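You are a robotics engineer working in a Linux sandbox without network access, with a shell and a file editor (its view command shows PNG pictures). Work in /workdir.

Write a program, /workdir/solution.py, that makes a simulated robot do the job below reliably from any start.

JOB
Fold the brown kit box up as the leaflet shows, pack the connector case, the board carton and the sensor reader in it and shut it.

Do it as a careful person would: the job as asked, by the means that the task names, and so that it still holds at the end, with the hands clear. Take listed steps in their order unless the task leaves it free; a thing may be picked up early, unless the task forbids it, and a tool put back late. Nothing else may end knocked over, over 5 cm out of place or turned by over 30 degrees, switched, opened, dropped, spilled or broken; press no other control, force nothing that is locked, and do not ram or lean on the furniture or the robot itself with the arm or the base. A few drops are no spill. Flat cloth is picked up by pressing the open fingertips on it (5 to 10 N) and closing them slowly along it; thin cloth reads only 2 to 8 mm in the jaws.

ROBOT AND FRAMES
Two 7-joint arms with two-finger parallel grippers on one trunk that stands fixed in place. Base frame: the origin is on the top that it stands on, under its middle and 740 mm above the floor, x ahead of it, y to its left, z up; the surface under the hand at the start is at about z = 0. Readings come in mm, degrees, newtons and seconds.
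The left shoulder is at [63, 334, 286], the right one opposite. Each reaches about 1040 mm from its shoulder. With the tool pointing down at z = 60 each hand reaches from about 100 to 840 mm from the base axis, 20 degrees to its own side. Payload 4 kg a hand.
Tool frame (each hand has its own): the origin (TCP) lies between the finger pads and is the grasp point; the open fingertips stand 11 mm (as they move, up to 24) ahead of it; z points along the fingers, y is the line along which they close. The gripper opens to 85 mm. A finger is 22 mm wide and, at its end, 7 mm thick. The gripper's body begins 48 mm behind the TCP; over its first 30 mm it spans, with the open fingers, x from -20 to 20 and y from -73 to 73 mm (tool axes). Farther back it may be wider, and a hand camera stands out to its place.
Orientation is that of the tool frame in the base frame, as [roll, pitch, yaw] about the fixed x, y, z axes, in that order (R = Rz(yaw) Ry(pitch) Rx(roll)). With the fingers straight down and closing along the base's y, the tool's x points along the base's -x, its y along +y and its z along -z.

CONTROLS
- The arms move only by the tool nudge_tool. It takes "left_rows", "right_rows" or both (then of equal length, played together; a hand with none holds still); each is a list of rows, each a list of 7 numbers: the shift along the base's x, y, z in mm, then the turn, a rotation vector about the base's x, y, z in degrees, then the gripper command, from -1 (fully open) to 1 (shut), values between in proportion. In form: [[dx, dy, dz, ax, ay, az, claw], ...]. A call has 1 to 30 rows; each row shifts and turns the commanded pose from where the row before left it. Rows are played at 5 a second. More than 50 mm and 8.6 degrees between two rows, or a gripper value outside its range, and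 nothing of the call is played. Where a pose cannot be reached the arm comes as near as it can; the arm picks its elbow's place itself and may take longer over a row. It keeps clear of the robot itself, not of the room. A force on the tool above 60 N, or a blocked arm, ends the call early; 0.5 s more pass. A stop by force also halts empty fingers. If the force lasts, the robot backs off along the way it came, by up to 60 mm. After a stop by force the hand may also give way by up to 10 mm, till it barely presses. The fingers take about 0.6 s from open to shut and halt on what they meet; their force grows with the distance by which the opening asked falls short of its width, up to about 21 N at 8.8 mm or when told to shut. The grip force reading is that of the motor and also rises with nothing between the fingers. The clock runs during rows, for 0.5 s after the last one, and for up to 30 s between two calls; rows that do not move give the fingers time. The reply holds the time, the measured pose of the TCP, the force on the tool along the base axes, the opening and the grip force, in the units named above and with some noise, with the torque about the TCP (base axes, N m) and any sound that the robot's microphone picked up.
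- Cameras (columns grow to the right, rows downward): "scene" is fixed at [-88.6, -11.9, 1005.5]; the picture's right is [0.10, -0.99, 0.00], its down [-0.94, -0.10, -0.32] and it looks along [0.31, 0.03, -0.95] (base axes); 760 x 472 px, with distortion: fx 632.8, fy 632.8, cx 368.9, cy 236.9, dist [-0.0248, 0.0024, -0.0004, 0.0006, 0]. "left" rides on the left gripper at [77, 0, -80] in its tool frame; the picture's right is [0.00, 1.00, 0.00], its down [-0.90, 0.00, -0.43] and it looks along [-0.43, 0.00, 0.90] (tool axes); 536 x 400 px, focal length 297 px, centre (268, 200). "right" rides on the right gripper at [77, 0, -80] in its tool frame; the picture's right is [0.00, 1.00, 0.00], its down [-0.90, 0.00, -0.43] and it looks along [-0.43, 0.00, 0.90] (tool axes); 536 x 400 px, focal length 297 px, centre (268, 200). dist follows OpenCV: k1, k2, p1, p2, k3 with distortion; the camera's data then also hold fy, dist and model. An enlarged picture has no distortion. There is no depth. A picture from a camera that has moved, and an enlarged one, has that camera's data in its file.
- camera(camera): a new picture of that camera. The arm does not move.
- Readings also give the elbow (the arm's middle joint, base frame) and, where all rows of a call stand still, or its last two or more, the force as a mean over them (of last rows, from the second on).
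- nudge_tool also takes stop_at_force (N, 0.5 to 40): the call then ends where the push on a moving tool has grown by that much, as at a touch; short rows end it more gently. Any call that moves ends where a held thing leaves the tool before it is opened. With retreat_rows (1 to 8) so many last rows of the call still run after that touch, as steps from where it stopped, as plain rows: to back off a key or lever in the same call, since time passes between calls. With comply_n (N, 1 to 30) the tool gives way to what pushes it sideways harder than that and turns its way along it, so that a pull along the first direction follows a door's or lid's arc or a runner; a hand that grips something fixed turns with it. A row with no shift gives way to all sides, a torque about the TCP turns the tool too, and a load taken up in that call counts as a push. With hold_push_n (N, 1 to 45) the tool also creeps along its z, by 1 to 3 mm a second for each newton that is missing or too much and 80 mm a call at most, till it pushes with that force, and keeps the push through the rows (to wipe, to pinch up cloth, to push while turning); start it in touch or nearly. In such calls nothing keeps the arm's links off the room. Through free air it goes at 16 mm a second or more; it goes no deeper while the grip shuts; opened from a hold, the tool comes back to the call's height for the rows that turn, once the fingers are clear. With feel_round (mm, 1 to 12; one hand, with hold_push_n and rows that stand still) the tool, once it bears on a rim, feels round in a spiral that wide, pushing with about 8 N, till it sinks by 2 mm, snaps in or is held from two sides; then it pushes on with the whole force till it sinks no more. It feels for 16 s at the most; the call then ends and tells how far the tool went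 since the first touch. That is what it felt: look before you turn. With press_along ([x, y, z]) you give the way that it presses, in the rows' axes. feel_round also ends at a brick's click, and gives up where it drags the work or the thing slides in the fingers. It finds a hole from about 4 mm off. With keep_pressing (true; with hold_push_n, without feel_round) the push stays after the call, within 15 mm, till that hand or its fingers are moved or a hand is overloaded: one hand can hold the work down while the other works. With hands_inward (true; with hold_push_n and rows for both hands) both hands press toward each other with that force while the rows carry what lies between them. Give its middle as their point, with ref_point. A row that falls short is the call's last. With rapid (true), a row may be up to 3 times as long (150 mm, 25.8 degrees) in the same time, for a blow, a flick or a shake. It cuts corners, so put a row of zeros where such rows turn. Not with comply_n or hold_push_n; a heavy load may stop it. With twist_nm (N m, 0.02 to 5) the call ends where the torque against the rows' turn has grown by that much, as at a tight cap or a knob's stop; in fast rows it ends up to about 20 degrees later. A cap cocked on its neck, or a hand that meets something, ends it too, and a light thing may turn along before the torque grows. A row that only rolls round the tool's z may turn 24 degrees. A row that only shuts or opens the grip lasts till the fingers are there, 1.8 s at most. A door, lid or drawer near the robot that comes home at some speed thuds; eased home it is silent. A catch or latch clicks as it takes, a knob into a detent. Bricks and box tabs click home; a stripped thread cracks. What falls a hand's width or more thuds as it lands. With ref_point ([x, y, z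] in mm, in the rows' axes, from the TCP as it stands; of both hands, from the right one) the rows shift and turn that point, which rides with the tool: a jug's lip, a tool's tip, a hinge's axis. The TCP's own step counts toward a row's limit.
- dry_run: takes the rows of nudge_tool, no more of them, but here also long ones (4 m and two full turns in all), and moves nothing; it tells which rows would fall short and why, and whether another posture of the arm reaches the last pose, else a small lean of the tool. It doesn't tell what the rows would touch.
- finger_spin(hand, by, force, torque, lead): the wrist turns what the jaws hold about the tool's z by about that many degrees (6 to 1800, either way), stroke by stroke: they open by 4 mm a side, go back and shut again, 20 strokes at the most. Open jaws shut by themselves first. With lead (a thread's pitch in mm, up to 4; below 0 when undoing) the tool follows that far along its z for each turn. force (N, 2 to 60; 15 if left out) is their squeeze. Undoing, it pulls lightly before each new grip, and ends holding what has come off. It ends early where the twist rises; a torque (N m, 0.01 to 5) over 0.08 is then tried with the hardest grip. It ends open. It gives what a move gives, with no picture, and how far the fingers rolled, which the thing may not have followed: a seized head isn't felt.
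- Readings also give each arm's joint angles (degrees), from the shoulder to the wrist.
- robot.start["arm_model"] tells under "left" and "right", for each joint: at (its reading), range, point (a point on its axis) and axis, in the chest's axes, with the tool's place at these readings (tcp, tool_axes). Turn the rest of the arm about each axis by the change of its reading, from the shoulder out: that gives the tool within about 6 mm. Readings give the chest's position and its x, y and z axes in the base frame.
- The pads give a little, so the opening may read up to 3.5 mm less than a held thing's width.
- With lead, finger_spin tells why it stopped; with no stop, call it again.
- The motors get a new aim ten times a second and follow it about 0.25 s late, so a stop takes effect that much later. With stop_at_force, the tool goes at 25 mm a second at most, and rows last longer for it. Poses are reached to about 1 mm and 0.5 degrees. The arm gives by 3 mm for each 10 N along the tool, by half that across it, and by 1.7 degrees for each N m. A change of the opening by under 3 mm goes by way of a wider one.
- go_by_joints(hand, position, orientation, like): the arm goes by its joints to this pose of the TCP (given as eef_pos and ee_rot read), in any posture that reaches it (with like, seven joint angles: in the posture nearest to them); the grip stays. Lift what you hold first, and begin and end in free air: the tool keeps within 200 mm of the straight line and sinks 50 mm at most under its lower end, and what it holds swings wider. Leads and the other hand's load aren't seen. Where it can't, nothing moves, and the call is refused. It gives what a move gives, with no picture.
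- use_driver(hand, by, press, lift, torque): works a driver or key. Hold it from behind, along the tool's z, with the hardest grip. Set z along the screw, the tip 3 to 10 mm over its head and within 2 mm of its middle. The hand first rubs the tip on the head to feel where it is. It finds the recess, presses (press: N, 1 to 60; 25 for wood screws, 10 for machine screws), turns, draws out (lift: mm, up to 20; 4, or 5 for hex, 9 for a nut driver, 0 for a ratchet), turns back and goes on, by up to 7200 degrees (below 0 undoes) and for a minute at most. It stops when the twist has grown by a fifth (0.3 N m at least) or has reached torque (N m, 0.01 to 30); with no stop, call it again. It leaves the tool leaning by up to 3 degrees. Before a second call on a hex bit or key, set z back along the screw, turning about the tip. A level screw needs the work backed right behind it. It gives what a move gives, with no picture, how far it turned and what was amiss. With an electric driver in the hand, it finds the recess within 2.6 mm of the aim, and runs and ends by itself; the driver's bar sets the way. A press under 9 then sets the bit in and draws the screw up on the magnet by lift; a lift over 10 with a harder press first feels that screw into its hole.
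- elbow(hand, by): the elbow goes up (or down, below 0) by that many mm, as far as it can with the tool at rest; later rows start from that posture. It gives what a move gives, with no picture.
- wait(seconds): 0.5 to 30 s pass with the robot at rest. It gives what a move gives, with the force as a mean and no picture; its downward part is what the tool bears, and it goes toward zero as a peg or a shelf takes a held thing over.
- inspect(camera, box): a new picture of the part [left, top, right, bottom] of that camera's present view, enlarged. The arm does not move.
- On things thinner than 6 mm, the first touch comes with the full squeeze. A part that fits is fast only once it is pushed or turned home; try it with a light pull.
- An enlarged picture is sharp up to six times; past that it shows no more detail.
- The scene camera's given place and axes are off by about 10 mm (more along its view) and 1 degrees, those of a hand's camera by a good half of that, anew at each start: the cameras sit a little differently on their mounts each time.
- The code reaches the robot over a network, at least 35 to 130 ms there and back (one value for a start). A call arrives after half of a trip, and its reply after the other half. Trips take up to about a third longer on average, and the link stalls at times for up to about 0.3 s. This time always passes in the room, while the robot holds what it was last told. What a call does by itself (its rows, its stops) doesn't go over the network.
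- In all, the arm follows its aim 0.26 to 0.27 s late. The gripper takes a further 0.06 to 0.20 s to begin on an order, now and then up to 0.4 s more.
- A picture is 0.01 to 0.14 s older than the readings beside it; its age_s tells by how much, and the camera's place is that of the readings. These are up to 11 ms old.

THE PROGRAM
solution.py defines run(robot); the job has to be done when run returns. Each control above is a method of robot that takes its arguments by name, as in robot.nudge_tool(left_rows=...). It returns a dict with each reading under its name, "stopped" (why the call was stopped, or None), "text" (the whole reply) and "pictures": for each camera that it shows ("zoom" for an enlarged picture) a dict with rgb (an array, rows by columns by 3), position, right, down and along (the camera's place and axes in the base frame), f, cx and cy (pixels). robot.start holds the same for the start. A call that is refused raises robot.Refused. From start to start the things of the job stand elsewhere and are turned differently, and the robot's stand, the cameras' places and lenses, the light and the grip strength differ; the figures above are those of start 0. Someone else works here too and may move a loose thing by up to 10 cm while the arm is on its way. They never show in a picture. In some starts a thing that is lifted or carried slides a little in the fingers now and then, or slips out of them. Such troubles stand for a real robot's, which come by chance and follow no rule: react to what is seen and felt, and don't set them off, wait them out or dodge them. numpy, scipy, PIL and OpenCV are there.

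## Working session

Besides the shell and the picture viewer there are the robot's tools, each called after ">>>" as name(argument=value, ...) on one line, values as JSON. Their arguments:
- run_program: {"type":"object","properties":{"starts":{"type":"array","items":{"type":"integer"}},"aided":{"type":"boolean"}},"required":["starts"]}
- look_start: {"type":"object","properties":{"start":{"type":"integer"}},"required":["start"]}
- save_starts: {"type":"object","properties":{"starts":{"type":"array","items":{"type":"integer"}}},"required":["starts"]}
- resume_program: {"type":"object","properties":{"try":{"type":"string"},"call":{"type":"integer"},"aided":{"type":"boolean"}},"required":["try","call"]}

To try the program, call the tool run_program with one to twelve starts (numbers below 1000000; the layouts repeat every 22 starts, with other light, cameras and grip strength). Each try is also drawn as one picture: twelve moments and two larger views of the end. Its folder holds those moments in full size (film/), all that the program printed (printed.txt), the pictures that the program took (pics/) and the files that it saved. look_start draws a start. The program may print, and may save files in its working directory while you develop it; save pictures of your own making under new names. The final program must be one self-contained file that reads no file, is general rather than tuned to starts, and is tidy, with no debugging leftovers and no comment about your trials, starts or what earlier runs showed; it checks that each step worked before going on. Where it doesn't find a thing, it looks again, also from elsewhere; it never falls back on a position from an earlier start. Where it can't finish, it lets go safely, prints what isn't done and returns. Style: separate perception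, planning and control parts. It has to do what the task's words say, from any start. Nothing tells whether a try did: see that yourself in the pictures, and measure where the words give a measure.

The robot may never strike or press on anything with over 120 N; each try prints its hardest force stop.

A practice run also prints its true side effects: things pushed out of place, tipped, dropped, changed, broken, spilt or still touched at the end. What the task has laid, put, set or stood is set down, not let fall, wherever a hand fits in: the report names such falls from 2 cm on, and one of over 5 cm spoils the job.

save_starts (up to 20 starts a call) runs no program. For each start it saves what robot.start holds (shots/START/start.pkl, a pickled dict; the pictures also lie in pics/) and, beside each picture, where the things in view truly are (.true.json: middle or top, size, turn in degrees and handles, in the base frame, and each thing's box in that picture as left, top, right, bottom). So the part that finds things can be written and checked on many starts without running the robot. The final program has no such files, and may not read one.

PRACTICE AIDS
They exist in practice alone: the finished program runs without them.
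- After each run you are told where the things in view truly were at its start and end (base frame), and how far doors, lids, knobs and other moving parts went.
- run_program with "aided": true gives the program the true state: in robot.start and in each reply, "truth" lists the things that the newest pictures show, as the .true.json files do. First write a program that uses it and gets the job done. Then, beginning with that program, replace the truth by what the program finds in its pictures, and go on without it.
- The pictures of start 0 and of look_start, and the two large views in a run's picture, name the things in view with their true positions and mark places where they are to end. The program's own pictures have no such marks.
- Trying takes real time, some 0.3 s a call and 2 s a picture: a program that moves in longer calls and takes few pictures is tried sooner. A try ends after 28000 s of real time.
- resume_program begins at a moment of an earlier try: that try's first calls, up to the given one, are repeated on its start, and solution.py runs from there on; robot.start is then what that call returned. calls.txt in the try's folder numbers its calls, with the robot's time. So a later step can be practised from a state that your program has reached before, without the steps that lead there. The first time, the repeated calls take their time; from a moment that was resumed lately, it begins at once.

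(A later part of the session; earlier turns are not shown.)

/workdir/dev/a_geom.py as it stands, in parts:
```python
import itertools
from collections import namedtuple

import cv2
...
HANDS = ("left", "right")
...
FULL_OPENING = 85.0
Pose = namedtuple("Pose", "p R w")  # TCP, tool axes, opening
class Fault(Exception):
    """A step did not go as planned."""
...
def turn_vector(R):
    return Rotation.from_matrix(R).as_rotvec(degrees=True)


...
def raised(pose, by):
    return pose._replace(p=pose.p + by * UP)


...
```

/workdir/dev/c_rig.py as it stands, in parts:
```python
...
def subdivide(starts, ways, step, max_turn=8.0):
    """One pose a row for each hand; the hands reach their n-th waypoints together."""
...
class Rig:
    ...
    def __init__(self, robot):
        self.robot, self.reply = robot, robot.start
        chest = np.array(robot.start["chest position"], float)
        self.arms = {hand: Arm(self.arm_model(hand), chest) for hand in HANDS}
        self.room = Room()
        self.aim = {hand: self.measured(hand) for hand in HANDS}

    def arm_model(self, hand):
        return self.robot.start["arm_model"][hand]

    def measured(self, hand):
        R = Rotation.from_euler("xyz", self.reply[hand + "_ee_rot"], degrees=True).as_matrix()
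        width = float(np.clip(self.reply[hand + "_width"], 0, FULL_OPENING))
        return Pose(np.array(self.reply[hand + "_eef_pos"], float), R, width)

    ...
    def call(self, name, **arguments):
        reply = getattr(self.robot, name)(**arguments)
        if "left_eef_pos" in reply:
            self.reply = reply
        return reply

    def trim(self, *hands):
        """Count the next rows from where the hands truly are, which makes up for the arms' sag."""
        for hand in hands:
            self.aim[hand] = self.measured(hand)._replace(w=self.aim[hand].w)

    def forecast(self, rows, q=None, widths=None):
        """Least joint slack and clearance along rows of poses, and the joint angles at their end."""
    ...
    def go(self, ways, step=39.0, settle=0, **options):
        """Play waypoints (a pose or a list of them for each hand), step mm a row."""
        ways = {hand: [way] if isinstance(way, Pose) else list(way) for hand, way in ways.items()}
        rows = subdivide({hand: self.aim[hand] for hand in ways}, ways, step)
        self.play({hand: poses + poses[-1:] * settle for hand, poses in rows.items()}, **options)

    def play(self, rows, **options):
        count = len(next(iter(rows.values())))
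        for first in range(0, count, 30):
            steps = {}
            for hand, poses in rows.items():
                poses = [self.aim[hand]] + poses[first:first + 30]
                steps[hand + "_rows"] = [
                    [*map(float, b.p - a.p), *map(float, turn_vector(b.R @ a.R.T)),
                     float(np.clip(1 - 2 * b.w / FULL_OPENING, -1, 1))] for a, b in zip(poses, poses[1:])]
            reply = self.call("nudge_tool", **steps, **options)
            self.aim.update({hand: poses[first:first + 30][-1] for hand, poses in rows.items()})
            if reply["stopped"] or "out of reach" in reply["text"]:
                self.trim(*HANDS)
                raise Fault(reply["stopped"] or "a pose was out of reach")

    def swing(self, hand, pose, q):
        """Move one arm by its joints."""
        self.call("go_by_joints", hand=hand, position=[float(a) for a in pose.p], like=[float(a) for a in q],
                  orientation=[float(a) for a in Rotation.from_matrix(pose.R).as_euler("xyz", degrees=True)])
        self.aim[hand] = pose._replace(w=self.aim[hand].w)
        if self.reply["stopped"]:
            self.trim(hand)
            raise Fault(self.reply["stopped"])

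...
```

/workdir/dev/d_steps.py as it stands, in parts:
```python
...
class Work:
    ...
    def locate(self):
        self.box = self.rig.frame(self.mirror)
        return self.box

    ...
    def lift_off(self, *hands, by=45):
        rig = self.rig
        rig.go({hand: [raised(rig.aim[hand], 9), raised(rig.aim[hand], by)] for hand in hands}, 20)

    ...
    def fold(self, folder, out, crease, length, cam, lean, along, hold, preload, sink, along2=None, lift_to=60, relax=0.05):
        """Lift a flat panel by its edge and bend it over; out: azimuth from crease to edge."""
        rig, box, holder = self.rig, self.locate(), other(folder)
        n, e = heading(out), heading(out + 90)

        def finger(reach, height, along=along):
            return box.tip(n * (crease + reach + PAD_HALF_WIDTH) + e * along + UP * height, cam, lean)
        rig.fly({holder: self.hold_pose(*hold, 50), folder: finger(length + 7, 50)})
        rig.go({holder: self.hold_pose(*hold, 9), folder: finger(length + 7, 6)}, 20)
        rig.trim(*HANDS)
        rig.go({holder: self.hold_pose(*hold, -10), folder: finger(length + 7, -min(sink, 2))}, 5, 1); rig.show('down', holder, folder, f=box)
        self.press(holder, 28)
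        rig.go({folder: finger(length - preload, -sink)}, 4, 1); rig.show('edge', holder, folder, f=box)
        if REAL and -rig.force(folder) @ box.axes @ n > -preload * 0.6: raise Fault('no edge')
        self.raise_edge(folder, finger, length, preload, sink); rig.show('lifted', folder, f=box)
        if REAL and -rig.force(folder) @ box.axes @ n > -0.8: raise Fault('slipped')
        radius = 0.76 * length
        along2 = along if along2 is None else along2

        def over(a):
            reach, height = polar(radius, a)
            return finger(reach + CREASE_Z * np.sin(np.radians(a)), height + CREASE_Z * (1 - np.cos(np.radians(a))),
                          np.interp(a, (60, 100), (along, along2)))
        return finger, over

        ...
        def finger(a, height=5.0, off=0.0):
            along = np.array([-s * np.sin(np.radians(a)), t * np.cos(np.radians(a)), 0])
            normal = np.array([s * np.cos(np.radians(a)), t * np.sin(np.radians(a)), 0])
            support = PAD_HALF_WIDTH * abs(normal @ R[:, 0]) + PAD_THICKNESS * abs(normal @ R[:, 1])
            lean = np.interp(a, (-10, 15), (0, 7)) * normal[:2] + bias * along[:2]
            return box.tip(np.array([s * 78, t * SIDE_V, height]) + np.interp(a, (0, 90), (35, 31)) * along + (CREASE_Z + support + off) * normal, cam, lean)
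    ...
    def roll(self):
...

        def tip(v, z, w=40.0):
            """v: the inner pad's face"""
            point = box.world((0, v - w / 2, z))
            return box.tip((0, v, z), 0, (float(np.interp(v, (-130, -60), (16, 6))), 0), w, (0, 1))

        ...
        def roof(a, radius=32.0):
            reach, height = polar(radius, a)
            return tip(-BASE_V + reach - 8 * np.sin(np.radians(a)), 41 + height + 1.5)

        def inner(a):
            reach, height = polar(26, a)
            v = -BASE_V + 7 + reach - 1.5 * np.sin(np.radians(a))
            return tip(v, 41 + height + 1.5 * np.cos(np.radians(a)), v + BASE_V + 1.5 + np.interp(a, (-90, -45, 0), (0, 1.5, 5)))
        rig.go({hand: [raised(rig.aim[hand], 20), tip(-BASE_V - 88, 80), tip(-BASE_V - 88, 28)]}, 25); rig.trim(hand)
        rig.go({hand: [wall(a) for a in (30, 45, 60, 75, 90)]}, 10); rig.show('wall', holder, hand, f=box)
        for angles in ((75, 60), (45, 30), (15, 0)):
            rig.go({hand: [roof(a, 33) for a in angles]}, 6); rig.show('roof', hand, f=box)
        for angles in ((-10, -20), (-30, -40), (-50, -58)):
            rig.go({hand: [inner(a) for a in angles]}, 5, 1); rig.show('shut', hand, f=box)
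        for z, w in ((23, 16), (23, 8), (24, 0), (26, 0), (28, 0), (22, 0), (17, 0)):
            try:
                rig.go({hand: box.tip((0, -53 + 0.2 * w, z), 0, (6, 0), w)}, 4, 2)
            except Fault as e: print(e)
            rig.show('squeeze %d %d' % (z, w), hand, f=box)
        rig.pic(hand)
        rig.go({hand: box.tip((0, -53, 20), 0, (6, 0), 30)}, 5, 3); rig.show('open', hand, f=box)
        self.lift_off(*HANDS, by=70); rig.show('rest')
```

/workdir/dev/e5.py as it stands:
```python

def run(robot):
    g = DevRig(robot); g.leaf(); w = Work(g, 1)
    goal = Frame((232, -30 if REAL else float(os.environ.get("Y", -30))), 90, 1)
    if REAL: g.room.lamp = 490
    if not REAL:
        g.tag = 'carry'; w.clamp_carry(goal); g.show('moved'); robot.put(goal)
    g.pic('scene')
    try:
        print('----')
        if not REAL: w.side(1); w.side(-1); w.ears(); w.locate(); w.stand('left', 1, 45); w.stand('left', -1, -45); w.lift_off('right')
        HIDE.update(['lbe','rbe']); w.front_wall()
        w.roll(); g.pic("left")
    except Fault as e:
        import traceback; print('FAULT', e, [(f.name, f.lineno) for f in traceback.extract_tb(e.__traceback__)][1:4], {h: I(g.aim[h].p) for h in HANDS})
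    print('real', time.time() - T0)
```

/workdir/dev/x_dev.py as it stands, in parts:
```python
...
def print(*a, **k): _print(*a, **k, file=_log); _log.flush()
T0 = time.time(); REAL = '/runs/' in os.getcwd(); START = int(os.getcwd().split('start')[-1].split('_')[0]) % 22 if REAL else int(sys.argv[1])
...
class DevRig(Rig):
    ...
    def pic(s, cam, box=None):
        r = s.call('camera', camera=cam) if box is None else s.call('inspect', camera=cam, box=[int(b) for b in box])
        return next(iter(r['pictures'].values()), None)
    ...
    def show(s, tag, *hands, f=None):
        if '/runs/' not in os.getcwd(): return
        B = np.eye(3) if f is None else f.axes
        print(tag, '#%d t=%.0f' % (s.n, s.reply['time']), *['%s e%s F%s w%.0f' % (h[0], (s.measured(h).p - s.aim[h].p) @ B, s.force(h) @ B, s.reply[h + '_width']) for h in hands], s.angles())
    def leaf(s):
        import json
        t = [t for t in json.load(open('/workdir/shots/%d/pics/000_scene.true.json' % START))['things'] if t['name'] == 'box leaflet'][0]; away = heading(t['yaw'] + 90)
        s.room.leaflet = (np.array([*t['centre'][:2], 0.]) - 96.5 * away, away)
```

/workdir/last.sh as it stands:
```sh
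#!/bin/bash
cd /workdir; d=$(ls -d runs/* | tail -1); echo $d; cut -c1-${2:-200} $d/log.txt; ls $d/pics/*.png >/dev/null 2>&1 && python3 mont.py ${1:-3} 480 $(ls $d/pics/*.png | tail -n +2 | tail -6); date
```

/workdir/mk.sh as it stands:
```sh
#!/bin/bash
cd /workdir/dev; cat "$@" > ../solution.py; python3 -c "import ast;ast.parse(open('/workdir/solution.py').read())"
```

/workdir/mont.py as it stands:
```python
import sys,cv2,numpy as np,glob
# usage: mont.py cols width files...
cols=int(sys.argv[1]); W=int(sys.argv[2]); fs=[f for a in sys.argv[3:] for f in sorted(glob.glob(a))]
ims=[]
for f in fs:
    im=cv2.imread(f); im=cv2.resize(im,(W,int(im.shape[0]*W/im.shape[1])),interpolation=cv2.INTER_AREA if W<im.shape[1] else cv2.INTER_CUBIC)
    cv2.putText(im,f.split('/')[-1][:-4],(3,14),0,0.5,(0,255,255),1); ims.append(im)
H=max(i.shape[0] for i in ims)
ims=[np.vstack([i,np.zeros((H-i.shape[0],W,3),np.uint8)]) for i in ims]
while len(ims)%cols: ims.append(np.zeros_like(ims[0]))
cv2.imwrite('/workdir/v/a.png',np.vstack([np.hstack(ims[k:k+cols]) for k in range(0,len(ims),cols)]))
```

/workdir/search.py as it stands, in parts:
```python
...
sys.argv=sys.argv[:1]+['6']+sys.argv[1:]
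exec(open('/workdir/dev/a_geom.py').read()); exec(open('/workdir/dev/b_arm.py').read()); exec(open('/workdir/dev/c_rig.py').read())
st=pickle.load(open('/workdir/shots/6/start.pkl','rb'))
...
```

```bash
cd /workdir && python3 - <<'E'
p='dev/c_rig.py'; s=open(p).read()
s=s.replace('''        self.aim = {hand: self.measured(hand) for hand in HANDS}
''','''        self.aim = {hand: self.measured(hand) for hand in HANDS}
        self.sag = {hand: np.zeros(3) for hand in HANDS}  # from the controller's aim to ours
        self.pressing = None
''')
s=s.replace('''            self.aim[hand] = self.measured(hand)._replace(w=self.aim[hand].w)

    def forecast''','''            self.sag[hand] = self.sag[hand] + self.measured(hand).p - self.aim[hand].p
            self.aim[hand] = self.measured(hand)._replace(w=self.aim[hand].w)

    def restart(self):
        """After a stop the controller aims at where the hands are."""
        for hand in HANDS:
            pose = self.measured(hand)
            self.aim[hand] = Pose(pose.p + self.sag[hand], pose.R, self.aim[hand].w)

    def forecast''')
a=s.index("    def play(self"); b=s.index("    def swing")
s=s[:a]+'''    def play(self, rows, carrying=False, **options):
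        """Card that brushes both fingers counts as a held thing, so its leaving only matters when carrying."""
        while rows:
            steps = {}
            for hand, poses in rows.items():
                poses = [self.aim[hand]] + poses[:30]
                steps[hand + "_rows"] = [
                    [*map(float, b.p - a.p), *map(float, turn_vector(b.R @ a.R.T)),
                     float(np.clip(1 - 2 * b.w / FULL_OPENING, -1, 1))] for a, b in zip(poses, poses[1:])]
            reply = self.call("nudge_tool", **steps, **options)
            self.aim.update({hand: poses[:30][-1] for hand, poses in rows.items()})
            done = 30
            if reply["stopped"] or "out of reach" in reply["text"]:
                self.restart()
                if carrying or "left the tool" not in (reply["stopped"] or ""):
                    raise Fault(reply["stopped"] or "a pose was out of reach")
                done = int(re.search(r"row (\\d+)", reply["stopped"]).group(1)) - 1
                first = subdivide(self.aim, {hand: [poses[done]] for hand, poses in rows.items()}, 20.0)
                rows = {hand: first[hand] + poses[done + 1:] for hand, poses in rows.items()}
            else:
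                rows = {hand: poses[done:] for hand, poses in rows.items() if poses[done:]}

    def press(self, hand, force):
        """Press down with a hand and keep that up until it moves again."""
        still = [[0.0] * 6 + [float(1 - 2 * self.aim[hand].w / FULL_OPENING)]] * 5
        self.call("nudge_tool", **{hand + "_rows": still}, hold_push_n=force, press_along=[0, 0, -1], keep_pressing=True)

'''+s[b:]
s=s.replace('''        self.aim[hand] = pose._replace(w=self.aim[hand].w)
        if self.reply["stopped"]:
            self.trim(hand)''','''        self.aim[hand], self.sag[hand] = pose._replace(w=self.aim[hand].w), np.zeros(3)
        if self.reply["stopped"]:
            self.restart()''')
s=s.replace("        self.pressing = None\n","")
open(p,'w').write(s)
p='dev/a_geom.py'; s=open(p).read()
s=s.replace("import itertools\n","import itertools\nimport re\n")
open(p,'w').write(s)
p='dev/d_steps.py'; s=open(p).read()
s=s.replace("np.interp(a, (-90, -45, 0), (0, 1.5, 5))","np.interp(a, (-90, -58, -40, 0), (0, 2, 6, 7))").replace("def tip(v, z, w=40.0)","def tip(v, z, w=42.0)")
s=s.replace("""        self.press(holder, 28)
        rig.go({hand: finger(0, -5, -1)}""","""        rig.press(holder, 28)
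        rig.go({hand: finger(0, -5, -1)}""")
open(p,'w').write(s)
E
./mk.sh a_geom.py b_arm.py c_rig.py x_dev.py d_steps.py e5.py; python3 fake.py 6 | tail -5
```

```text
  !roll #93 clear 10 slack 17 | r 69 29 24 128 -30 33 -21 l-r row3 2 9
  !roll #94 clear 10 slack 17 | r 68 30 23 128 -31 31 -20 l-r row0 2 9
  !roll #95 clear 11 slack 16 | r 67 31 22 129 -32 30 -18 l-r row0 2 9
real 4.404772996902466
sim time 197
```

>>> resume_program(try="034_start6", call=88, aided=true)

```text
start 6: the program ran to its end; ended at 262 s after 27 calls; force stops 0; side effects: none; picture: runs/039_start6/film.png
truly, at the start (base frame, mm): brown kit box middle [146.0, 22.0, 2.0], turned -80.0 degrees; connector case middle [3.0, 176.0, 9.0], turned -16.0 degrees; brown kit box inside top [147.0, 22.0, 3.0], turned -80.0 degrees; board carton middle [238.0, 309.0, 9.0], turned 127.0 degrees; sensor reader middle [267.0, -304.0, 9.0], turned -68.0 degrees; box leaflet middle [483.0, -78.0, 133.0], turned -97.0 degrees; brown kit box right lid wing middle [308.0, -38.0, 2.0], turned to 0.0 degrees (shut 90.0, open 0.0); brown kit box lid flap middle [357.0, 57.0, 2.0], turned to 0.0 degrees (shut 90.0, open 0.0); brown kit box lid middle [291.0, 46.0, 2.0], turned to -0.0 degrees (shut 90.0, open 0.0); brown kit box right back ear middle [236.0, -60.0, 2.0], turned to 0.0 degrees (shut 90.0, open 0.0); brown kit box back wall middle [221.0, 35.0, 2.0], turned to -0.0 degrees (shut 90.0, open 0.0); brown kit box left lid wing middle [279.0, 132.0, 2.0], turned to 0.0 degrees (shut 90.0, open 0.0); brown kit box right side middle [162.0, -73.0, 2.0], turned to 0.0 degrees (shut 90.0, open 0.0); hub hood middle [245.0, 725.0, 40.0], turned -90.0 degrees; brown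 kit box left back ear middle [204.0, 129.0, 2.0], turned to 0.0 degrees (shut 90.0, open 0.0)
truly, at the end (base frame, mm): brown kit box middle [234.0, -32.0, 2.0], turned 0.0 degrees; connector case middle [3.0, 176.0, 9.0], turned -16.0 degrees; brown kit box inside top [234.0, -30.0, 3.0], turned 0.0 degrees; board carton middle [238.0, 309.0, 9.0], turned 127.0 degrees; sensor reader middle [267.0, -304.0, 9.0], turned -68.0 degrees; brown kit box inner wall middle [234.0, -95.0, 51.0], turned to 34.1 degrees (shut 90.0, open 0.0); brown kit box wall top middle [234.0, -111.0, 36.0], turned to 55.9 degrees (shut 90.0, open 0.0); brown kit box right back ear middle [289.0, 24.0, 22.0], turned to 81.6 degrees (shut 90.0, open 0.0); brown kit box left back ear middle [179.0, 24.0, 22.0], turned to 81.6 degrees (shut 90.0, open 0.0); brown kit box back wall middle [234.0, 44.0, 2.0], turned to -0.1 degrees (shut 90.0, open 0.0); brown kit box front wall middle [234.0, -101.0, 17.0], turned to 52.2 degrees (shut 90.0, open 0.0); brown kit box right side middle [311.0, -32.0, 21.0], turned to 87.8 degrees (shut 90.0, open 0.0); brown kit box right front ear middle [287.0, -87.0, 22.0], turned to 85.2 degrees (shut 90.0, open 0.0); brown kit box left front ear middle [181.0, -87.0, 22.0], turned to 85.3 degrees (shut 90.0, open 0.0); brown kit box left side middle [157.0, -32.0, 21.0], turned to 87.9 degrees (shut 90.0, open 0.0); brown kit box lid middle [234.0, 115.0, 2.0], turned to 0.1 degrees (shut 90.0, open 0.0)
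truly, parts that move: brown kit box right lid wing turns from 90 (shut) to 0 (open) degrees: 0 at the start, 0 to 0 on the way, 0 at the end; brown kit box lid flap turns from 90 (shut) to 0 (open) degrees: 0 at the start, 0 to 0 on the way, 0 at the end; brown kit box lid turns from 90 (shut) to 0 (open) degrees: -0 at the start, -0 to 0.1 on the way, 0.1 at the end; brown kit box right back ear turns from 90 (shut) to 0 (open) degrees: 0 at the start, 0 to 81.7 on the way, 81.6 at the end; brown kit box back wall turns from 90 (shut) to 0 (open) degrees: -0 at the start, -0.1 to 1.5 on the way, -0.1 at the end; brown kit box left lid wing turns from 90 (shut) to 0 (open) degrees: 0 at the start, 0 to 0 on the way, 0 at the end; brown kit box right side turns from 90 (shut) to 0 (open) degrees: 0 at the start, 0 to 90.7 on the way, 87.8 at the end; brown kit box left back ear turns from 90 (shut) to 0 (open) degrees: 0 at the start, 0 to 81.7 on the way, 81.6 at the end
```

```bash
cd /workdir && ./last.sh 3 300 2>/dev/null
```

```text
runs/039_start6
----
down #3 t=225 l e[-0.3 -0.2 11. ] F[-1.6 -1.6 28.9] w0 r e[-0.3  0.7  1. ] F[-0.4 -0.4  1.6] w0 lfe=84 ls=88 rfe=83 rs=88 | 235 -33 1 y1 t0
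edge #5 t=229 r e[5.2 0.4 1.3] F[ 9.  -1.   0.9] w0 lfe=84 ls=88 rfe=83 rs=88 | 235 -33 1 y1 t0
first #6 t=231 r e[ 3.6  0.6 -0.6] F[ 6.7 -2.  -0.2] w0 fw=36 iw=3 lfe=84 ls=88 rfe=83 rs=88 wt=5 | 234 -33 1 y0 t0
second #7 t=233 r e[3.5 1.7 0.6] F[ 5.9 -2.1 -0.3] w0 fw=76 iw=4 lfe=88 ls=87 rfe=88 rs=86 wt=5 | 234 -33 1 y0 t0
set #8 t=234 r e[-0.1  1.   0.5] F[0.1 0.1 0.4] w0 fw=35 lfe=85 ls=87 rfe=83 rs=86 | 234 -33 1 y0 t0
wall #10 t=240 l e[-0.7  0.2 11. ] F[-3.9 -1.4 26.9] w0 r e[0.5 1.5 1.4] F[-0.5 -1.8  0.6] w42 fw=91 iw=5 lfe=90 ls=86 rfe=90 rs=84 wt=6 | 234 -33 1 y0 t0
roof #11 t=241 r e[0.7 1.5 1.1] F[ 2.3 -2.3  2.1] w42 fw=91 iw=12 lfe=90 ls=86 rfe=90 rs=84 wt=16 | 234 -33 1 y0 t0
roof #12 t=243 r e[0.2 2.1 1.7] F[ 1.8 -1.7  3.3] w43 fw=91 iw=13 lfe=91 ls=86 rfe=92 rs=84 wt=40 | 234 -33 1 y0 t0
roof #13 t=244 r e[0.  2.9 1.9] F[ 0.8 -1.   3.7] w43 fw=91 iw=13 lfe=93 ls=87 rfe=95 rs=86 wt=69 | 234 -33 1 y0 t0
shut #14 t=246 r e[0.  2.4 2.6] F[-0.7 -0.9  2.7] w41 fw=91 iw=11 lfe=94 ls=89 rfe=96 rs=89 wt=88 | 234 -33 1 y0 t0
shut #15 t=248 r e[0.4 2.4 3.5] F[-0.2  0.7  5.3] w36 fw=90 iw=18 lfe=92 ls=90 rfe=94 rs=91 wt=98 | 234 -33 1 y0 t0
shut #16 t=249 r e[0.7 1.8 4.2] F[ 0.4 -1.7  9. ] w25 fw=91 iw=35 lfe=92 ls=90 rfe=93 rs=91 wt=99 | 234 -33 1 y0 t0
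squeeze 23 16 #17 t=250 r e[0.5 0.9 0.8] F[ 2.2 -3.   0.4] w18 fw=91 iw=52 lfe=91 ls=90 rfe=91 rs=91 wt=98 | 234 -33 1 y0 t0
squeeze 23 8 #18 t=252 r e[0.5 1.3 0.7] F[ 1.3 -3.7  0.7] w16 fw=90 iw=57 lfe=90 ls=90 rfe=90 rs=91 wt=97 | 234 -33 1 y0 t0
squeeze 24 0 #19 t=253 r e[ 0.4  2.5 -0.3] F[ 2.3 -0.1 -2.4] w16 fw=89 iw=58 lfe=90 ls=90 rfe=90 rs=91 wt=97 | 234 -33 1 y0 t0
squeeze 26 0 #20 t=254 r e[ 0.3  2.  -1.2] F[ 2.8  0.4 -4.8] w16 fw=88 iw=61 lfe=89 ls=90 rfe=89 rs=91 wt=96 | 234 -33 2 y0 t1
squeeze 28 0 #21 t=255 r e[ 0.4  2.4 -1.6] F[ 1.9  1.7 -6.5] w16 fw=88 iw=62 lfe=89 ls=90 rfe=89 rs=91 wt=96 | 234 -33 3 y0 t1
squeeze 22 0 #22 t=257 r e[0.1 1.6 1.9] F[2.4 0.  2. ] w16 fw=88 iw=62 lfe=89 ls=90 rfe=89 rs=91 wt=96 | 234 -33 1 y0 t0
squeeze 17 0 #23 t=258 r e[0.1 1.7 6.8] F[ 1.9 -6.3 21.7] w16 fw=88 iw=62 lfe=89 ls=90 rfe=89 rs=91 wt=96 | 234 -33 1 y0 t0
open #25 t=260 r e[-0.9  2.2  0.5] F[-1.2  3.3  1.5] w30 fw=88 iw=51 lfe=89 ls=90 rfe=89 rs=90 wt=94 | 234 -33 1 y0 t0
rest #26 t=262 fw=52 iw=34 lfe=85 ls=88 rfe=85 rs=88 wt=56 | 234 -32 2 y0 t0
real 59.12390637397766
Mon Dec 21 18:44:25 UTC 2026
```

```bash
cd /workdir && python3 - <<'E'
p='dev/d_steps.py'; s=open(p).read()
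a=s.index("        for angles in ((-10, -20)"); b=s.index("        rig.go({hand: box.tip((0, -53, 20), 0, (6, 0), 30)}")
s=s[:a]+'''        for z in (30, 20, 12, 5):
            rig.go({hand: tip(-24.5, z, 39)}, 5, 1); rig.show('down', hand, f=box)
        for w in (28, 20, 14, 8, 0, 0):
            rig.go({hand: box.tip((0, -59 + max(w, 10) / 2, 5), 0, (6, 0), w)}, 4, 2); rig.show('squeeze %d' % w, hand, f=box)
        rig.pic(hand)
'''+s[b:]
s=s.replace("box.tip((0, -53, 20), 0, (6, 0), 30)","box.tip((0, -53, 6), 0, (6, 0), 26)")
open(p,'w').write(s)
E
./mk.sh a_geom.py b_arm.py c_rig.py x_dev.py d_steps.py e5.py; python3 fake.py 6 | tail -8
```

```text
  swing front l 233 2 94 | 2 39 -49 136 -31 4 -99 | dq 0 dt 3.0
  swing front r 322 -155 94 | 55 23 28 129 -21 32 -12 | dq 0 dt 3.0
  !roll #93 clear 10 slack 17 | r 69 29 24 128 -30 33 -21 l-r row3 2 9
  !roll #94 clear 9 slack 17 | r 68 31 22 128 -32 31 -19 l-r row1 2 9
  !roll #95 clear 10 slack 16 | r 67 32 21 129 -33 29 -18 l-r row0 2 9
  !roll #96 clear 11 slack 16 | r 66 33 20 129 -35 28 -16 l-r row0 2 9
real 4.40878701210022
sim time 196
```

>>> resume_program(try="034_start6", call=88, aided=true)

```text
start 6: the program ran to its end; ended at 268 s after 27 calls; force stops 0; side effects: none; picture: runs/040_start6/film.png
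truly, at the start (base frame, mm): brown kit box middle [146.0, 22.0, 2.0], turned -80.0 degrees; connector case middle [3.0, 176.0, 9.0], turned -16.0 degrees; brown kit box inside top [147.0, 22.0, 3.0], turned -80.0 degrees; board carton middle [238.0, 309.0, 9.0], turned 127.0 degrees; sensor reader middle [267.0, -304.0, 9.0], turned -68.0 degrees; box leaflet middle [483.0, -78.0, 133.0], turned -97.0 degrees; brown kit box right lid wing middle [308.0, -38.0, 2.0], turned to 0.0 degrees (shut 90.0, open 0.0); brown kit box lid flap middle [357.0, 57.0, 2.0], turned to 0.0 degrees (shut 90.0, open 0.0); brown kit box lid middle [291.0, 46.0, 2.0], turned to -0.0 degrees (shut 90.0, open 0.0); brown kit box right back ear middle [236.0, -60.0, 2.0], turned to 0.0 degrees (shut 90.0, open 0.0); brown kit box back wall middle [221.0, 35.0, 2.0], turned to -0.0 degrees (shut 90.0, open 0.0); brown kit box left lid wing middle [279.0, 132.0, 2.0], turned to 0.0 degrees (shut 90.0, open 0.0); brown kit box right side middle [162.0, -73.0, 2.0], turned to 0.0 degrees (shut 90.0, open 0.0); hub hood middle [245.0, 725.0, 40.0], turned -90.0 degrees; brown kit box left back ear middle [204.0, 129.0, 2.0], turned to 0.0 degrees (shut 90.0, open 0.0)
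truly, at the end (base frame, mm): brown kit box middle [234.0, -33.0, 2.0], turned 0.0 degrees; connector case middle [3.0, 176.0, 9.0], turned -16.0 degrees; brown kit box inside top [234.0, -31.0, 3.0], turned 0.0 degrees; board carton middle [238.0, 309.0, 9.0], turned 127.0 degrees; sensor reader middle [267.0, -304.0, 9.0], turned -68.0 degrees; brown kit box wall top middle [235.0, -86.0, 41.0], turned to 74.9 degrees (shut 90.0, open 0.0); brown kit box inner wall middle [235.0, -83.0, 23.0], turned to 103.7 degrees (shut 90.0, open 0.0); brown kit box front wall middle [235.0, -90.0, 21.0], turned to 89.5 degrees (shut 90.0, open 0.0); brown kit box right back ear middle [289.0, 24.0, 21.0], turned to 81.7 degrees (shut 90.0, open 0.0); brown kit box left back ear middle [180.0, 24.0, 21.0], turned to 81.7 degrees (shut 90.0, open 0.0); brown kit box right front ear middle [287.0, -86.0, 21.0], turned to 89.5 degrees (shut 90.0, open 0.0); brown kit box back wall middle [234.0, 43.0, 2.0], turned to 0.2 degrees (shut 90.0, open 0.0); brown kit box left front ear middle [182.0, -86.0, 21.0], turned to 89.5 degrees (shut 90.0, open 0.0); brown kit box right side middle [311.0, -33.0, 21.0], turned to 89.8 degrees (shut 90.0, open 0.0); brown kit box left side middle [158.0, -33.0, 21.0], turned to 89.6 degrees (shut 90.0, open 0.0); brown kit box lid middle [234.0, 114.0, 2.0], turned to 0.0 degrees (shut 90.0, open 0.0)
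truly, parts that move: brown kit box right lid wing turns from 90 (shut) to 0 (open) degrees: 0 at the start, 0 to 0 on the way, 0 at the end; brown kit box lid flap turns from 90 (shut) to 0 (open) degrees: 0 at the start, 0 to 0 on the way, 0 at the end; brown kit box lid turns from 90 (shut) to 0 (open) degrees: -0 at the start, -0 to 0.1 on the way, 0 at the end; brown kit box right back ear turns from 90 (shut) to 0 (open) degrees: 0 at the start, 0 to 81.7 on the way, 81.7 at the end; brown kit box back wall turns from 90 (shut) to 0 (open) degrees: -0 at the start, -0 to 0.3 on the way, 0.2 at the end; brown kit box left lid wing turns from 90 (shut) to 0 (open) degrees: 0 at the start, 0 to 0 on the way, 0 at the end; brown kit box right side turns from 90 (shut) to 0 (open) degrees: 0 at the start, 0 to 90.8 on the way, 89.8 at the end; brown kit box left back ear turns from 90 (shut) to 0 (open) degrees: 0 at the start, 0 to 81.7 on the way, 81.7 at the end
```

```bash
cd /workdir && ./last.sh 3 300 2>/dev/null | tail -n +10
```

```text
roof #12 t=243 r e[0.  2.3 1.2] F[ 1.7 -1.   3.6] w43 fw=91 iw=13 lfe=91 ls=86 rfe=92 rs=84 wt=40 | 234 -33 1 y0 t0
roof #13 t=244 r e[0.2 2.8 1.5] F[ 0.7 -0.5  3.8] w43 fw=91 iw=13 lfe=93 ls=87 rfe=95 rs=86 wt=70 | 234 -33 1 y0 t0
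down #14 t=246 r e[0.2 2.7 1.3] F[-0.8 -0.7  3.7] w41 fw=91 iw=11 lfe=93 ls=90 rfe=95 rs=90 wt=95 | 234 -33 1 y0 t0
down #15 t=247 r e[0.3 3.2 2.8] F[-1.1  2.2  5.9] w42 fw=91 iw=24 lfe=93 ls=90 rfe=94 rs=91 wt=99 | 234 -33 1 y0 t0
down #16 t=248 r e[0.6 3.5 2.9] F[0.  1.8 5. ] w42 fw=91 iw=39 lfe=92 ls=91 rfe=93 rs=91 wt=98 | 234 -33 1 y0 t0
down #17 t=250 r e[0.1 2.3 0.1] F[0.1 2.9 1.4] w40 fw=87 iw=35 lfe=89 ls=90 rfe=89 rs=91 wt=94 | 234 -33 1 y0 t0
squeeze 28 #18 t=251 r e[-0.3  0.6 -0.2] F[ 0.4 -2.   1.3] w28 fw=89 iw=57 lfe=90 ls=90 rfe=90 rs=90 wt=93 | 234 -33 1 y0 t0
squeeze 20 #19 t=253 r e[ 0.1  1.4 -0.4] F[-0.6 -1.5  1.7] w22 fw=88 iw=73 lfe=89 ls=90 rfe=89 rs=90 wt=88 | 234 -33 1 y0 t0
squeeze 14 #20 t=255 r e[0.1 1.  0.7] F[-0.4 -0.4  4.3] w15 fw=89 iw=99 lfe=90 ls=90 rfe=90 rs=90 wt=73 | 234 -33 1 y0 t0
squeeze 8 #21 t=256 r e[0.3 0.7 0.4] F[ 1.3 -2.6  3.9] w9 fw=90 iw=108 lfe=90 ls=90 rfe=90 rs=90 wt=72 | 234 -33 1 y0 t0
squeeze 0 #22 t=263 r e[0.3 0.8 0.4] F[ 1.8 -2.1  2.8] w9 fw=90 iw=108 lfe=90 ls=90 rfe=90 rs=90 wt=72 | 234 -33 1 y0 t0
squeeze 0 #23 t=264 r e[0.3 0.8 0.4] F[ 1.2 -1.8  3.2] w9 fw=90 iw=108 lfe=90 ls=90 rfe=90 rs=90 wt=72 | 234 -33 1 y0 t0
open #25 t=266 r e[ 0.1  1.7 -1. ] F[-0.3  0.4  0.5] w26 fw=90 iw=104 lfe=90 ls=90 rfe=90 rs=90 wt=74 | 234 -33 1 y0 t0
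rest #26 t=267 fw=90 iw=104 lfe=90 ls=90 rfe=90 rs=90 wt=75 | 234 -33 2 y0 t0
real 65.2676637172699
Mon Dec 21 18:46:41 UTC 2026
```

```bash
cd /workdir && cat > dev/e6.py <<'E'

def run(robot):
    g = DevRig(robot); g.leaf(); w = Work(g, 1); g.room.lamp = 490
    g.pic('scene'); box = w.locate(); HIDE.update(['lbe','rbe']); hand = 'right'
    print(g.reply['text'])
    try:
        g.go({'left': raised(g.aim['left'], 40)._replace(p=g.aim['left'].p + [0, 60, 40])})
        g.pic('left')
        g.go({hand: [box.tip((0, -52, 60), 0, (6, 0)), box.tip((0, -52, 48), 0, (6, 0))]}, 20, 1); g.trim(hand)
        for z in (43, 41, 39, 36, 32, 28):
            g.go({hand: box.tip((0, -52, z), 0, (6, 0))}, 3, 1); g.show('z%d' % z, hand, f=box)
        print(g.reply['text'], list(g.reply))
        g.go({hand: box.tip((0, -52, 80), 0, (6, 0))}, 15, 1); g.show('up', hand, f=box)
        g.pic('left'); g.pic('right')
    except Fault as e:
        print('FAULT', e)
    print('real', time.time() - T0)
E
./mk.sh a_geom.py b_arm.py c_rig.py x_dev.py d_steps.py e6.py; tail -2 runs/040_start6/calls.txt; grep -il click runs/040_start6/*.txt
```

```text
114 267.3 s nudge_tool
115 267.5 s camera
```

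>>> resume_program(try="040_start6", call=115, aided=true)

```text
start 6: the program ran to its end; ended at 280 s after 13 calls; force stops 0; side effects: none; picture: runs/041_start6/film.png
truly, at the start (base frame, mm): brown kit box middle [146.0, 22.0, 2.0], turned -80.0 degrees; connector case middle [3.0, 176.0, 9.0], turned -16.0 degrees; brown kit box inside top [147.0, 22.0, 3.0], turned -80.0 degrees; board carton middle [238.0, 309.0, 9.0], turned 127.0 degrees; sensor reader middle [267.0, -304.0, 9.0], turned -68.0 degrees; box leaflet middle [483.0, -78.0, 133.0], turned -97.0 degrees; brown kit box right lid wing middle [308.0, -38.0, 2.0], turned to 0.0 degrees (shut 90.0, open 0.0); brown kit box lid flap middle [357.0, 57.0, 2.0], turned to 0.0 degrees (shut 90.0, open 0.0); brown kit box lid middle [291.0, 46.0, 2.0], turned to -0.0 degrees (shut 90.0, open 0.0); brown kit box right back ear middle [236.0, -60.0, 2.0], turned to 0.0 degrees (shut 90.0, open 0.0); brown kit box back wall middle [221.0, 35.0, 2.0], turned to -0.0 degrees (shut 90.0, open 0.0); brown kit box left lid wing middle [279.0, 132.0, 2.0], turned to 0.0 degrees (shut 90.0, open 0.0); brown kit box right side middle [162.0, -73.0, 2.0], turned to 0.0 degrees (shut 90.0, open 0.0); hub hood middle [245.0, 725.0, 40.0], turned -90.0 degrees; brown kit box left back ear middle [204.0, 129.0, 2.0], turned to 0.0 degrees (shut 90.0, open 0.0)
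truly, at the end (base frame, mm): brown kit box middle [235.0, -31.0, 2.0], turned 0.0 degrees; connector case middle [3.0, 176.0, 9.0], turned -16.0 degrees; brown kit box inside top [235.0, -29.0, 3.0], turned 0.0 degrees; board carton middle [238.0, 309.0, 9.0], turned 127.0 degrees; sensor reader middle [267.0, -304.0, 9.0], turned -68.0 degrees; brown kit box inner wall middle [235.0, -90.0, 42.0], turned to 64.1 degrees (shut 90.0, open 0.0); brown kit box wall top middle [235.0, -110.0, 36.0], turned to 52.9 degrees (shut 90.0, open 0.0); brown kit box front wall middle [235.0, -99.0, 17.0], turned to 52.1 degrees (shut 90.0, open 0.0); brown kit box right front ear middle [288.0, -86.0, 22.0], turned to 85.2 degrees (shut 90.0, open 0.0); brown kit box left front ear middle [182.0, -86.0, 22.0], turned to 85.3 degrees (shut 90.0, open 0.0); brown kit box right back ear middle [291.0, 26.0, 22.0], turned to 81.4 degrees (shut 90.0, open 0.0); brown kit box right side middle [313.0, -31.0, 21.0], turned to 87.8 degrees (shut 90.0, open 0.0); brown kit box left back ear middle [180.0, 26.0, 22.0], turned to 81.5 degrees (shut 90.0, open 0.0); brown kit box back wall middle [235.0, 46.0, 2.0], turned to -0.1 degrees (shut 90.0, open 0.0); brown kit box left side middle [158.0, -30.0, 21.0], turned to 88.0 degrees (shut 90.0, open 0.0); brown kit box lid middle [235.0, 117.0, 2.0], turned to -0.2 degrees (shut 90.0, open 0.0)
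truly, parts that move: brown kit box right lid wing turns from 90 (shut) to 0 (open) degrees: 0 at the start, 0 to 0 on the way, 0 at the end; brown kit box lid flap turns from 90 (shut) to 0 (open) degrees: 0 at the start, 0 to 0 on the way, 0 at the end; brown kit box lid turns from 90 (shut) to 0 (open) degrees: -0 at the start, -0.2 to 0.2 on the way, -0.2 at the end; brown kit box right back ear turns from 90 (shut) to 0 (open) degrees: 0 at the start, 0 to 81.7 on the way, 81.4 at the end; brown kit box back wall turns from 90 (shut) to 0 (open) degrees: -0 at the start, -0.1 to 0.3 on the way, -0.1 at the end; brown kit box left lid wing turns from 90 (shut) to 0 (open) degrees: 0 at the start, 0 to 0 on the way, 0 at the end; brown kit box right side turns from 90 (shut) to 0 (open) degrees: 0 at the start, 0 to 90.8 on the way, 87.8 at the end; brown kit box left back ear turns from 90 (shut) to 0 (open) degrees: 0 at the start, 0 to 81.7 on the way, 81.5 at the end
```

```bash
cd /workdir && ./last.sh 2 300 2>/dev/null | grep -v -E "^(left|right)_|^chest"
```

```text
runs/041_start6
taken
z43 #5 t=272 r e[-0.   1.   0.2] F[-0.3  0.2  2.2] w0 fw=52 iw=65 lfe=85 ls=88 rfe=85 rs=88 wt=56 | 235 -30 2 y0 t0
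z41 #6 t=273 r e[-0.2  1.1  1.6] F[-1.5  1.9  6.6] w0 fw=53 iw=66 lfe=86 ls=88 rfe=86 rs=88 wt=56 | 235 -30 2 y0 t0
z39 #7 t=274 r e[-0.1  1.8  2.6] F[-1.2  2.4  7.1] w0 fw=54 iw=68 lfe=87 ls=90 rfe=87 rs=90 wt=56 | 235 -30 2 y0 t0
z36 #8 t=276 r e[-0.1  2.1  5. ] F[-2.8  1.  13.1] w0 fw=54 iw=68 lfe=87 ls=90 rfe=87 rs=90 wt=56 | 235 -30 2 y0 t0
z32 #9 t=277 r e[-0.1  2.1  8.7] F[-4.8  0.6 25.5] w0 fw=54 iw=70 lfe=87 ls=90 rfe=87 rs=90 wt=55 | 235 -31 2 y0 t0
z28 #10 t=278 r e[-0.1  2.2 12.6] F[-5.  -1.1 33.6] w0 fw=55 iw=72 lfe=88 ls=90 rfe=88 rs=90 wt=53 | 235 -31 2 y0 t0
time: 278.1
right joints allow a turn about the tool's z of: [200.0, -300.0]
up #11 t=280 r e[-0.   1.3  1.1] F[-0.6 -0.1 -0.2] w0 fw=52 iw=64 lfe=85 ls=88 rfe=85 rs=88 wt=53 | 235 -31 2 y0 t0
real 76.45970726013184
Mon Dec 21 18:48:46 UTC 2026
```

View /workdir/v/a.png

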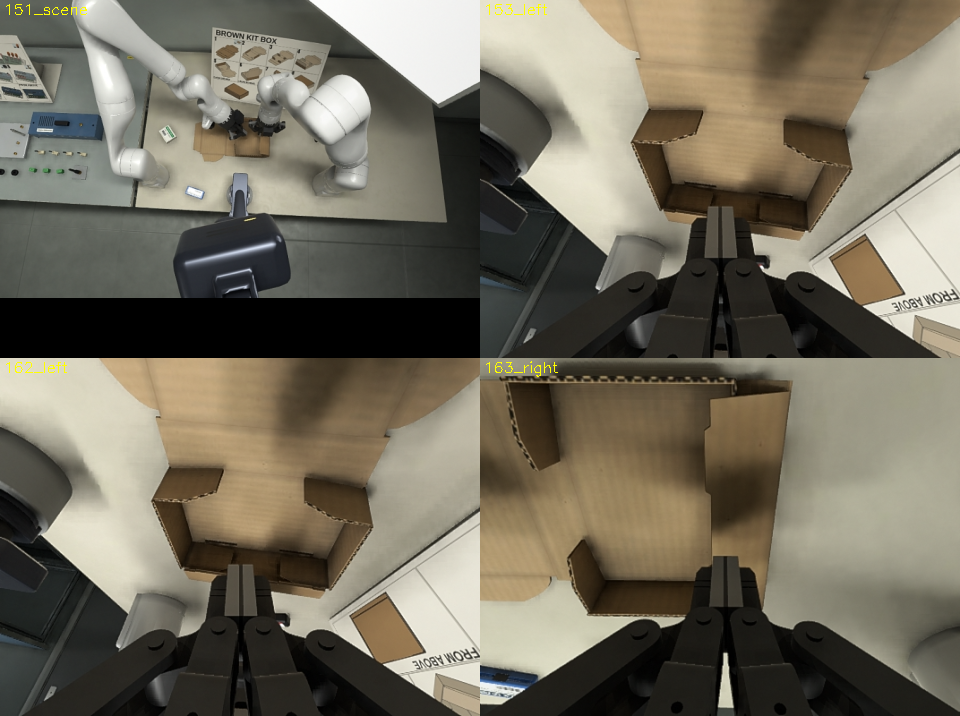

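```bash
cd /workdir && python3 - <<'E'
p='dev/d_steps.py'; s=open(p).read()
a=s.index("        for z in (30, 20, 12, 5)"); b=s.index("        self.lift_off(*HANDS, by=70)")
s=s[:a]+'''        rig.go({hand: [tip(-24.5, 30, 39), tip(-24.5, 7, 39)]}, 5, 1); rig.show('down', hand, f=box)
        rig.go({hand: [box.tip((0, -59 + max(w, 11) / 2, 7), 0, (6, 0), w) for w in (32, 26, 21, 16, 11, 6, 0)]}, 4, 2); rig.show('squeeze', hand, f=box)
        for z in (4, 1, -2, -5):
            rig.go({hand: box.tip((0, -53.5, z), 0, (6, 0), 0)}, 3, 1); rig.show('seat %d' % z, hand, f=box)
        rig.go({hand: box.tip((0, -53.5, 3), 0, (6, 0), 0)}, 3, 1); rig.show('seat', hand, f=box)
        rig.go({hand: box.tip((0, -53.5, 4), 0, (6, 0), 26)}, 5, 3); rig.show('open', hand, f=box)
'''+s[b:]+'''        rig.call('wait', seconds=5); rig.pic('left'); rig.show('later')
'''
s=s.replace('''        for angles in ((75, 60), (45, 30), (15, 0)):
            rig.go({hand: [roof(a, 33) for a in angles]}, 6); rig.show('roof', hand, f=box)
''','''        rig.go({hand: [roof(a, 33) for a in range(75, -1, -15)]}, 6); rig.show('roof', hand, f=box)
''')
open(p,'w').write(s)
E
./mk.sh a_geom.py b_arm.py c_rig.py x_dev.py d_steps.py e5.py; python3 fake.py 6 | tail -2
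```

```text
real 4.953632593154907
sim time 193
```

>>> resume_program(try="034_start6", call=88, aided=true)

```text
start 6: the program ran to its end; ended at 270 s after 23 calls; force stops 0; side effects: none; picture: runs/042_start6/film.png
truly, at the start (base frame, mm): brown kit box middle [146.0, 22.0, 2.0], turned -80.0 degrees; connector case middle [3.0, 176.0, 9.0], turned -16.0 degrees; brown kit box inside top [147.0, 22.0, 3.0], turned -80.0 degrees; board carton middle [238.0, 309.0, 9.0], turned 127.0 degrees; sensor reader middle [267.0, -304.0, 9.0], turned -68.0 degrees; box leaflet middle [483.0, -78.0, 133.0], turned -97.0 degrees; brown kit box right lid wing middle [308.0, -38.0, 2.0], turned to 0.0 degrees (shut 90.0, open 0.0); brown kit box lid flap middle [357.0, 57.0, 2.0], turned to 0.0 degrees (shut 90.0, open 0.0); brown kit box lid middle [291.0, 46.0, 2.0], turned to -0.0 degrees (shut 90.0, open 0.0); brown kit box right back ear middle [236.0, -60.0, 2.0], turned to 0.0 degrees (shut 90.0, open 0.0); brown kit box back wall middle [221.0, 35.0, 2.0], turned to -0.0 degrees (shut 90.0, open 0.0); brown kit box left lid wing middle [279.0, 132.0, 2.0], turned to 0.0 degrees (shut 90.0, open 0.0); brown kit box right side middle [162.0, -73.0, 2.0], turned to 0.0 degrees (shut 90.0, open 0.0); hub hood middle [245.0, 725.0, 40.0], turned -90.0 degrees; brown kit box left back ear middle [204.0, 129.0, 2.0], turned to 0.0 degrees (shut 90.0, open 0.0)
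truly, at the end (base frame, mm): brown kit box middle [234.0, -33.0, 2.0], turned 0.0 degrees; connector case middle [3.0, 176.0, 9.0], turned -16.0 degrees; brown kit box inside top [234.0, -31.0, 3.0], turned 0.0 degrees; board carton middle [238.0, 309.0, 9.0], turned 127.0 degrees; sensor reader middle [267.0, -304.0, 9.0], turned -68.0 degrees; brown kit box wall top middle [234.0, -86.0, 41.0], turned to 80.0 degrees (shut 90.0, open 0.0); brown kit box inner wall middle [234.0, -82.0, 22.0], turned to 98.8 degrees (shut 90.0, open 0.0); brown kit box front wall middle [234.0, -90.0, 21.0], turned to 89.3 degrees (shut 90.0, open 0.0); brown kit box right back ear middle [289.0, 24.0, 21.0], turned to 81.7 degrees (shut 90.0, open 0.0); brown kit box left back ear middle [180.0, 24.0, 21.0], turned to 81.7 degrees (shut 90.0, open 0.0); brown kit box right front ear middle [287.0, -86.0, 21.0], turned to 89.5 degrees (shut 90.0, open 0.0); brown kit box left front ear middle [182.0, -86.0, 21.0], turned to 89.5 degrees (shut 90.0, open 0.0); brown kit box back wall middle [234.0, 44.0, 2.0], turned to 0.2 degrees (shut 90.0, open 0.0); brown kit box right side middle [311.0, -33.0, 21.0], turned to 89.9 degrees (shut 90.0, open 0.0); brown kit box left side middle [158.0, -33.0, 21.0], turned to 89.7 degrees (shut 90.0, open 0.0); brown kit box lid middle [234.0, 115.0, 2.0], turned to 0.0 degrees (shut 90.0, open 0.0)
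truly, parts that move: brown kit box right lid wing turns from 90 (shut) to 0 (open) degrees: 0 at the start, 0 to 0 on the way, 0 at the end; brown kit box lid flap turns from 90 (shut) to 0 (open) degrees: 0 at the start, 0 to 0 on the way, 0 at the end; brown kit box lid turns from 90 (shut) to 0 (open) degrees: -0 at the start, -0 to 0.1 on the way, 0 at the end; brown kit box right back ear turns from 90 (shut) to 0 (open) degrees: 0 at the start, 0 to 81.7 on the way, 81.7 at the end; brown kit box back wall turns from 90 (shut) to 0 (open) degrees: -0 at the start, -0 to 0.7 on the way, 0.2 at the end; brown kit box left lid wing turns from 90 (shut) to 0 (open) degrees: 0 at the start, 0 to 0 on the way, 0 at the end; brown kit box right side turns from 90 (shut) to 0 (open) degrees: 0 at the start, 0 to 90.6 on the way, 89.9 at the end; brown kit box left back ear turns from 90 (shut) to 0 (open) degrees: 0 at the start, 0 to 81.7 on the way, 81.7 at the end
```

```bash
cd /workdir && ./last.sh 2 300 2>/dev/null | tail -n +8
```

```text
wall #10 t=240 l e[-0.7  0.2 11. ] F[-3.3 -0.3 27. ] w0 r e[-0.3  1.1  0.9] F[ 0.6 -1.8  1.6] w42 fw=91 iw=5 lfe=90 ls=86 rfe=90 rs=84 wt=6 | 234 -33 1 y0 t0
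roof #11 t=243 r e[-0.3  1.3  0.9] F[-0.7 -0.3  3.9] w43 fw=91 iw=13 lfe=93 ls=87 rfe=95 rs=86 wt=73 | 234 -33 1 y0 t0
down #12 t=246 r e[0.4 2.7 2.2] F[-0.3  1.8  2.7] w40 fw=90 iw=45 lfe=91 ls=90 rfe=92 rs=91 wt=97 | 234 -33 1 y0 t0
squeeze #13 t=254 r e[ 0.1  0.2 -0.5] F[ 4.7 -1.6 -0.9] w9 fw=90 iw=109 lfe=90 ls=90 rfe=90 rs=90 wt=71 | 234 -33 1 y0 t0
seat 4 #14 t=255 r e[0.1 0.2 2.5] F[ 0.5 -1.8  8.1] w9 fw=90 iw=109 lfe=90 ls=90 rfe=90 rs=90 wt=71 | 234 -33 1 y0 t0
seat 1 #15 t=256 r e[0.1 0.2 5.3] F[ 2.  -4.9 16.8] w9 fw=90 iw=108 lfe=90 ls=90 rfe=90 rs=90 wt=73 | 234 -33 1 y0 t0
seat -2 #16 t=257 r e[-0.1  0.4  6. ] F[ 1.3 -5.2 22.4] w9 fw=90 iw=101 lfe=90 ls=90 rfe=90 rs=90 wt=80 | 234 -33 1 y0 t0
  #17 ['heard: click, click']
seat -5 #17 t=258 r e[-0.1  0.4  9. ] F[ 1.5 -4.6 26.9] w9 fw=90 iw=100 lfe=90 ls=90 rfe=90 rs=90 wt=80 | 234 -33 1 y0 t0
seat #18 t=260 r e[-0.1  0.5  0.9] F[ 4.1 -2.1  3. ] w9 fw=90 iw=100 lfe=90 ls=90 rfe=90 rs=90 wt=80 | 234 -33 1 y0 t0
open #19 t=262 r e[-1.   1.2 -0.4] F[-0.4 -1.2 -0.9] w26 fw=89 iw=99 lfe=90 ls=90 rfe=90 rs=90 wt=80 | 234 -33 1 y0 t0
rest #20 t=264 fw=89 iw=99 lfe=90 ls=90 rfe=90 rs=90 wt=80 | 234 -33 2 y0 t0
later #22 t=270 fw=89 iw=99 lfe=90 ls=90 rfe=90 rs=90 wt=80 | 234 -33 2 y0 t0
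real 58.892239809036255
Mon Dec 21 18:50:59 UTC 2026
```

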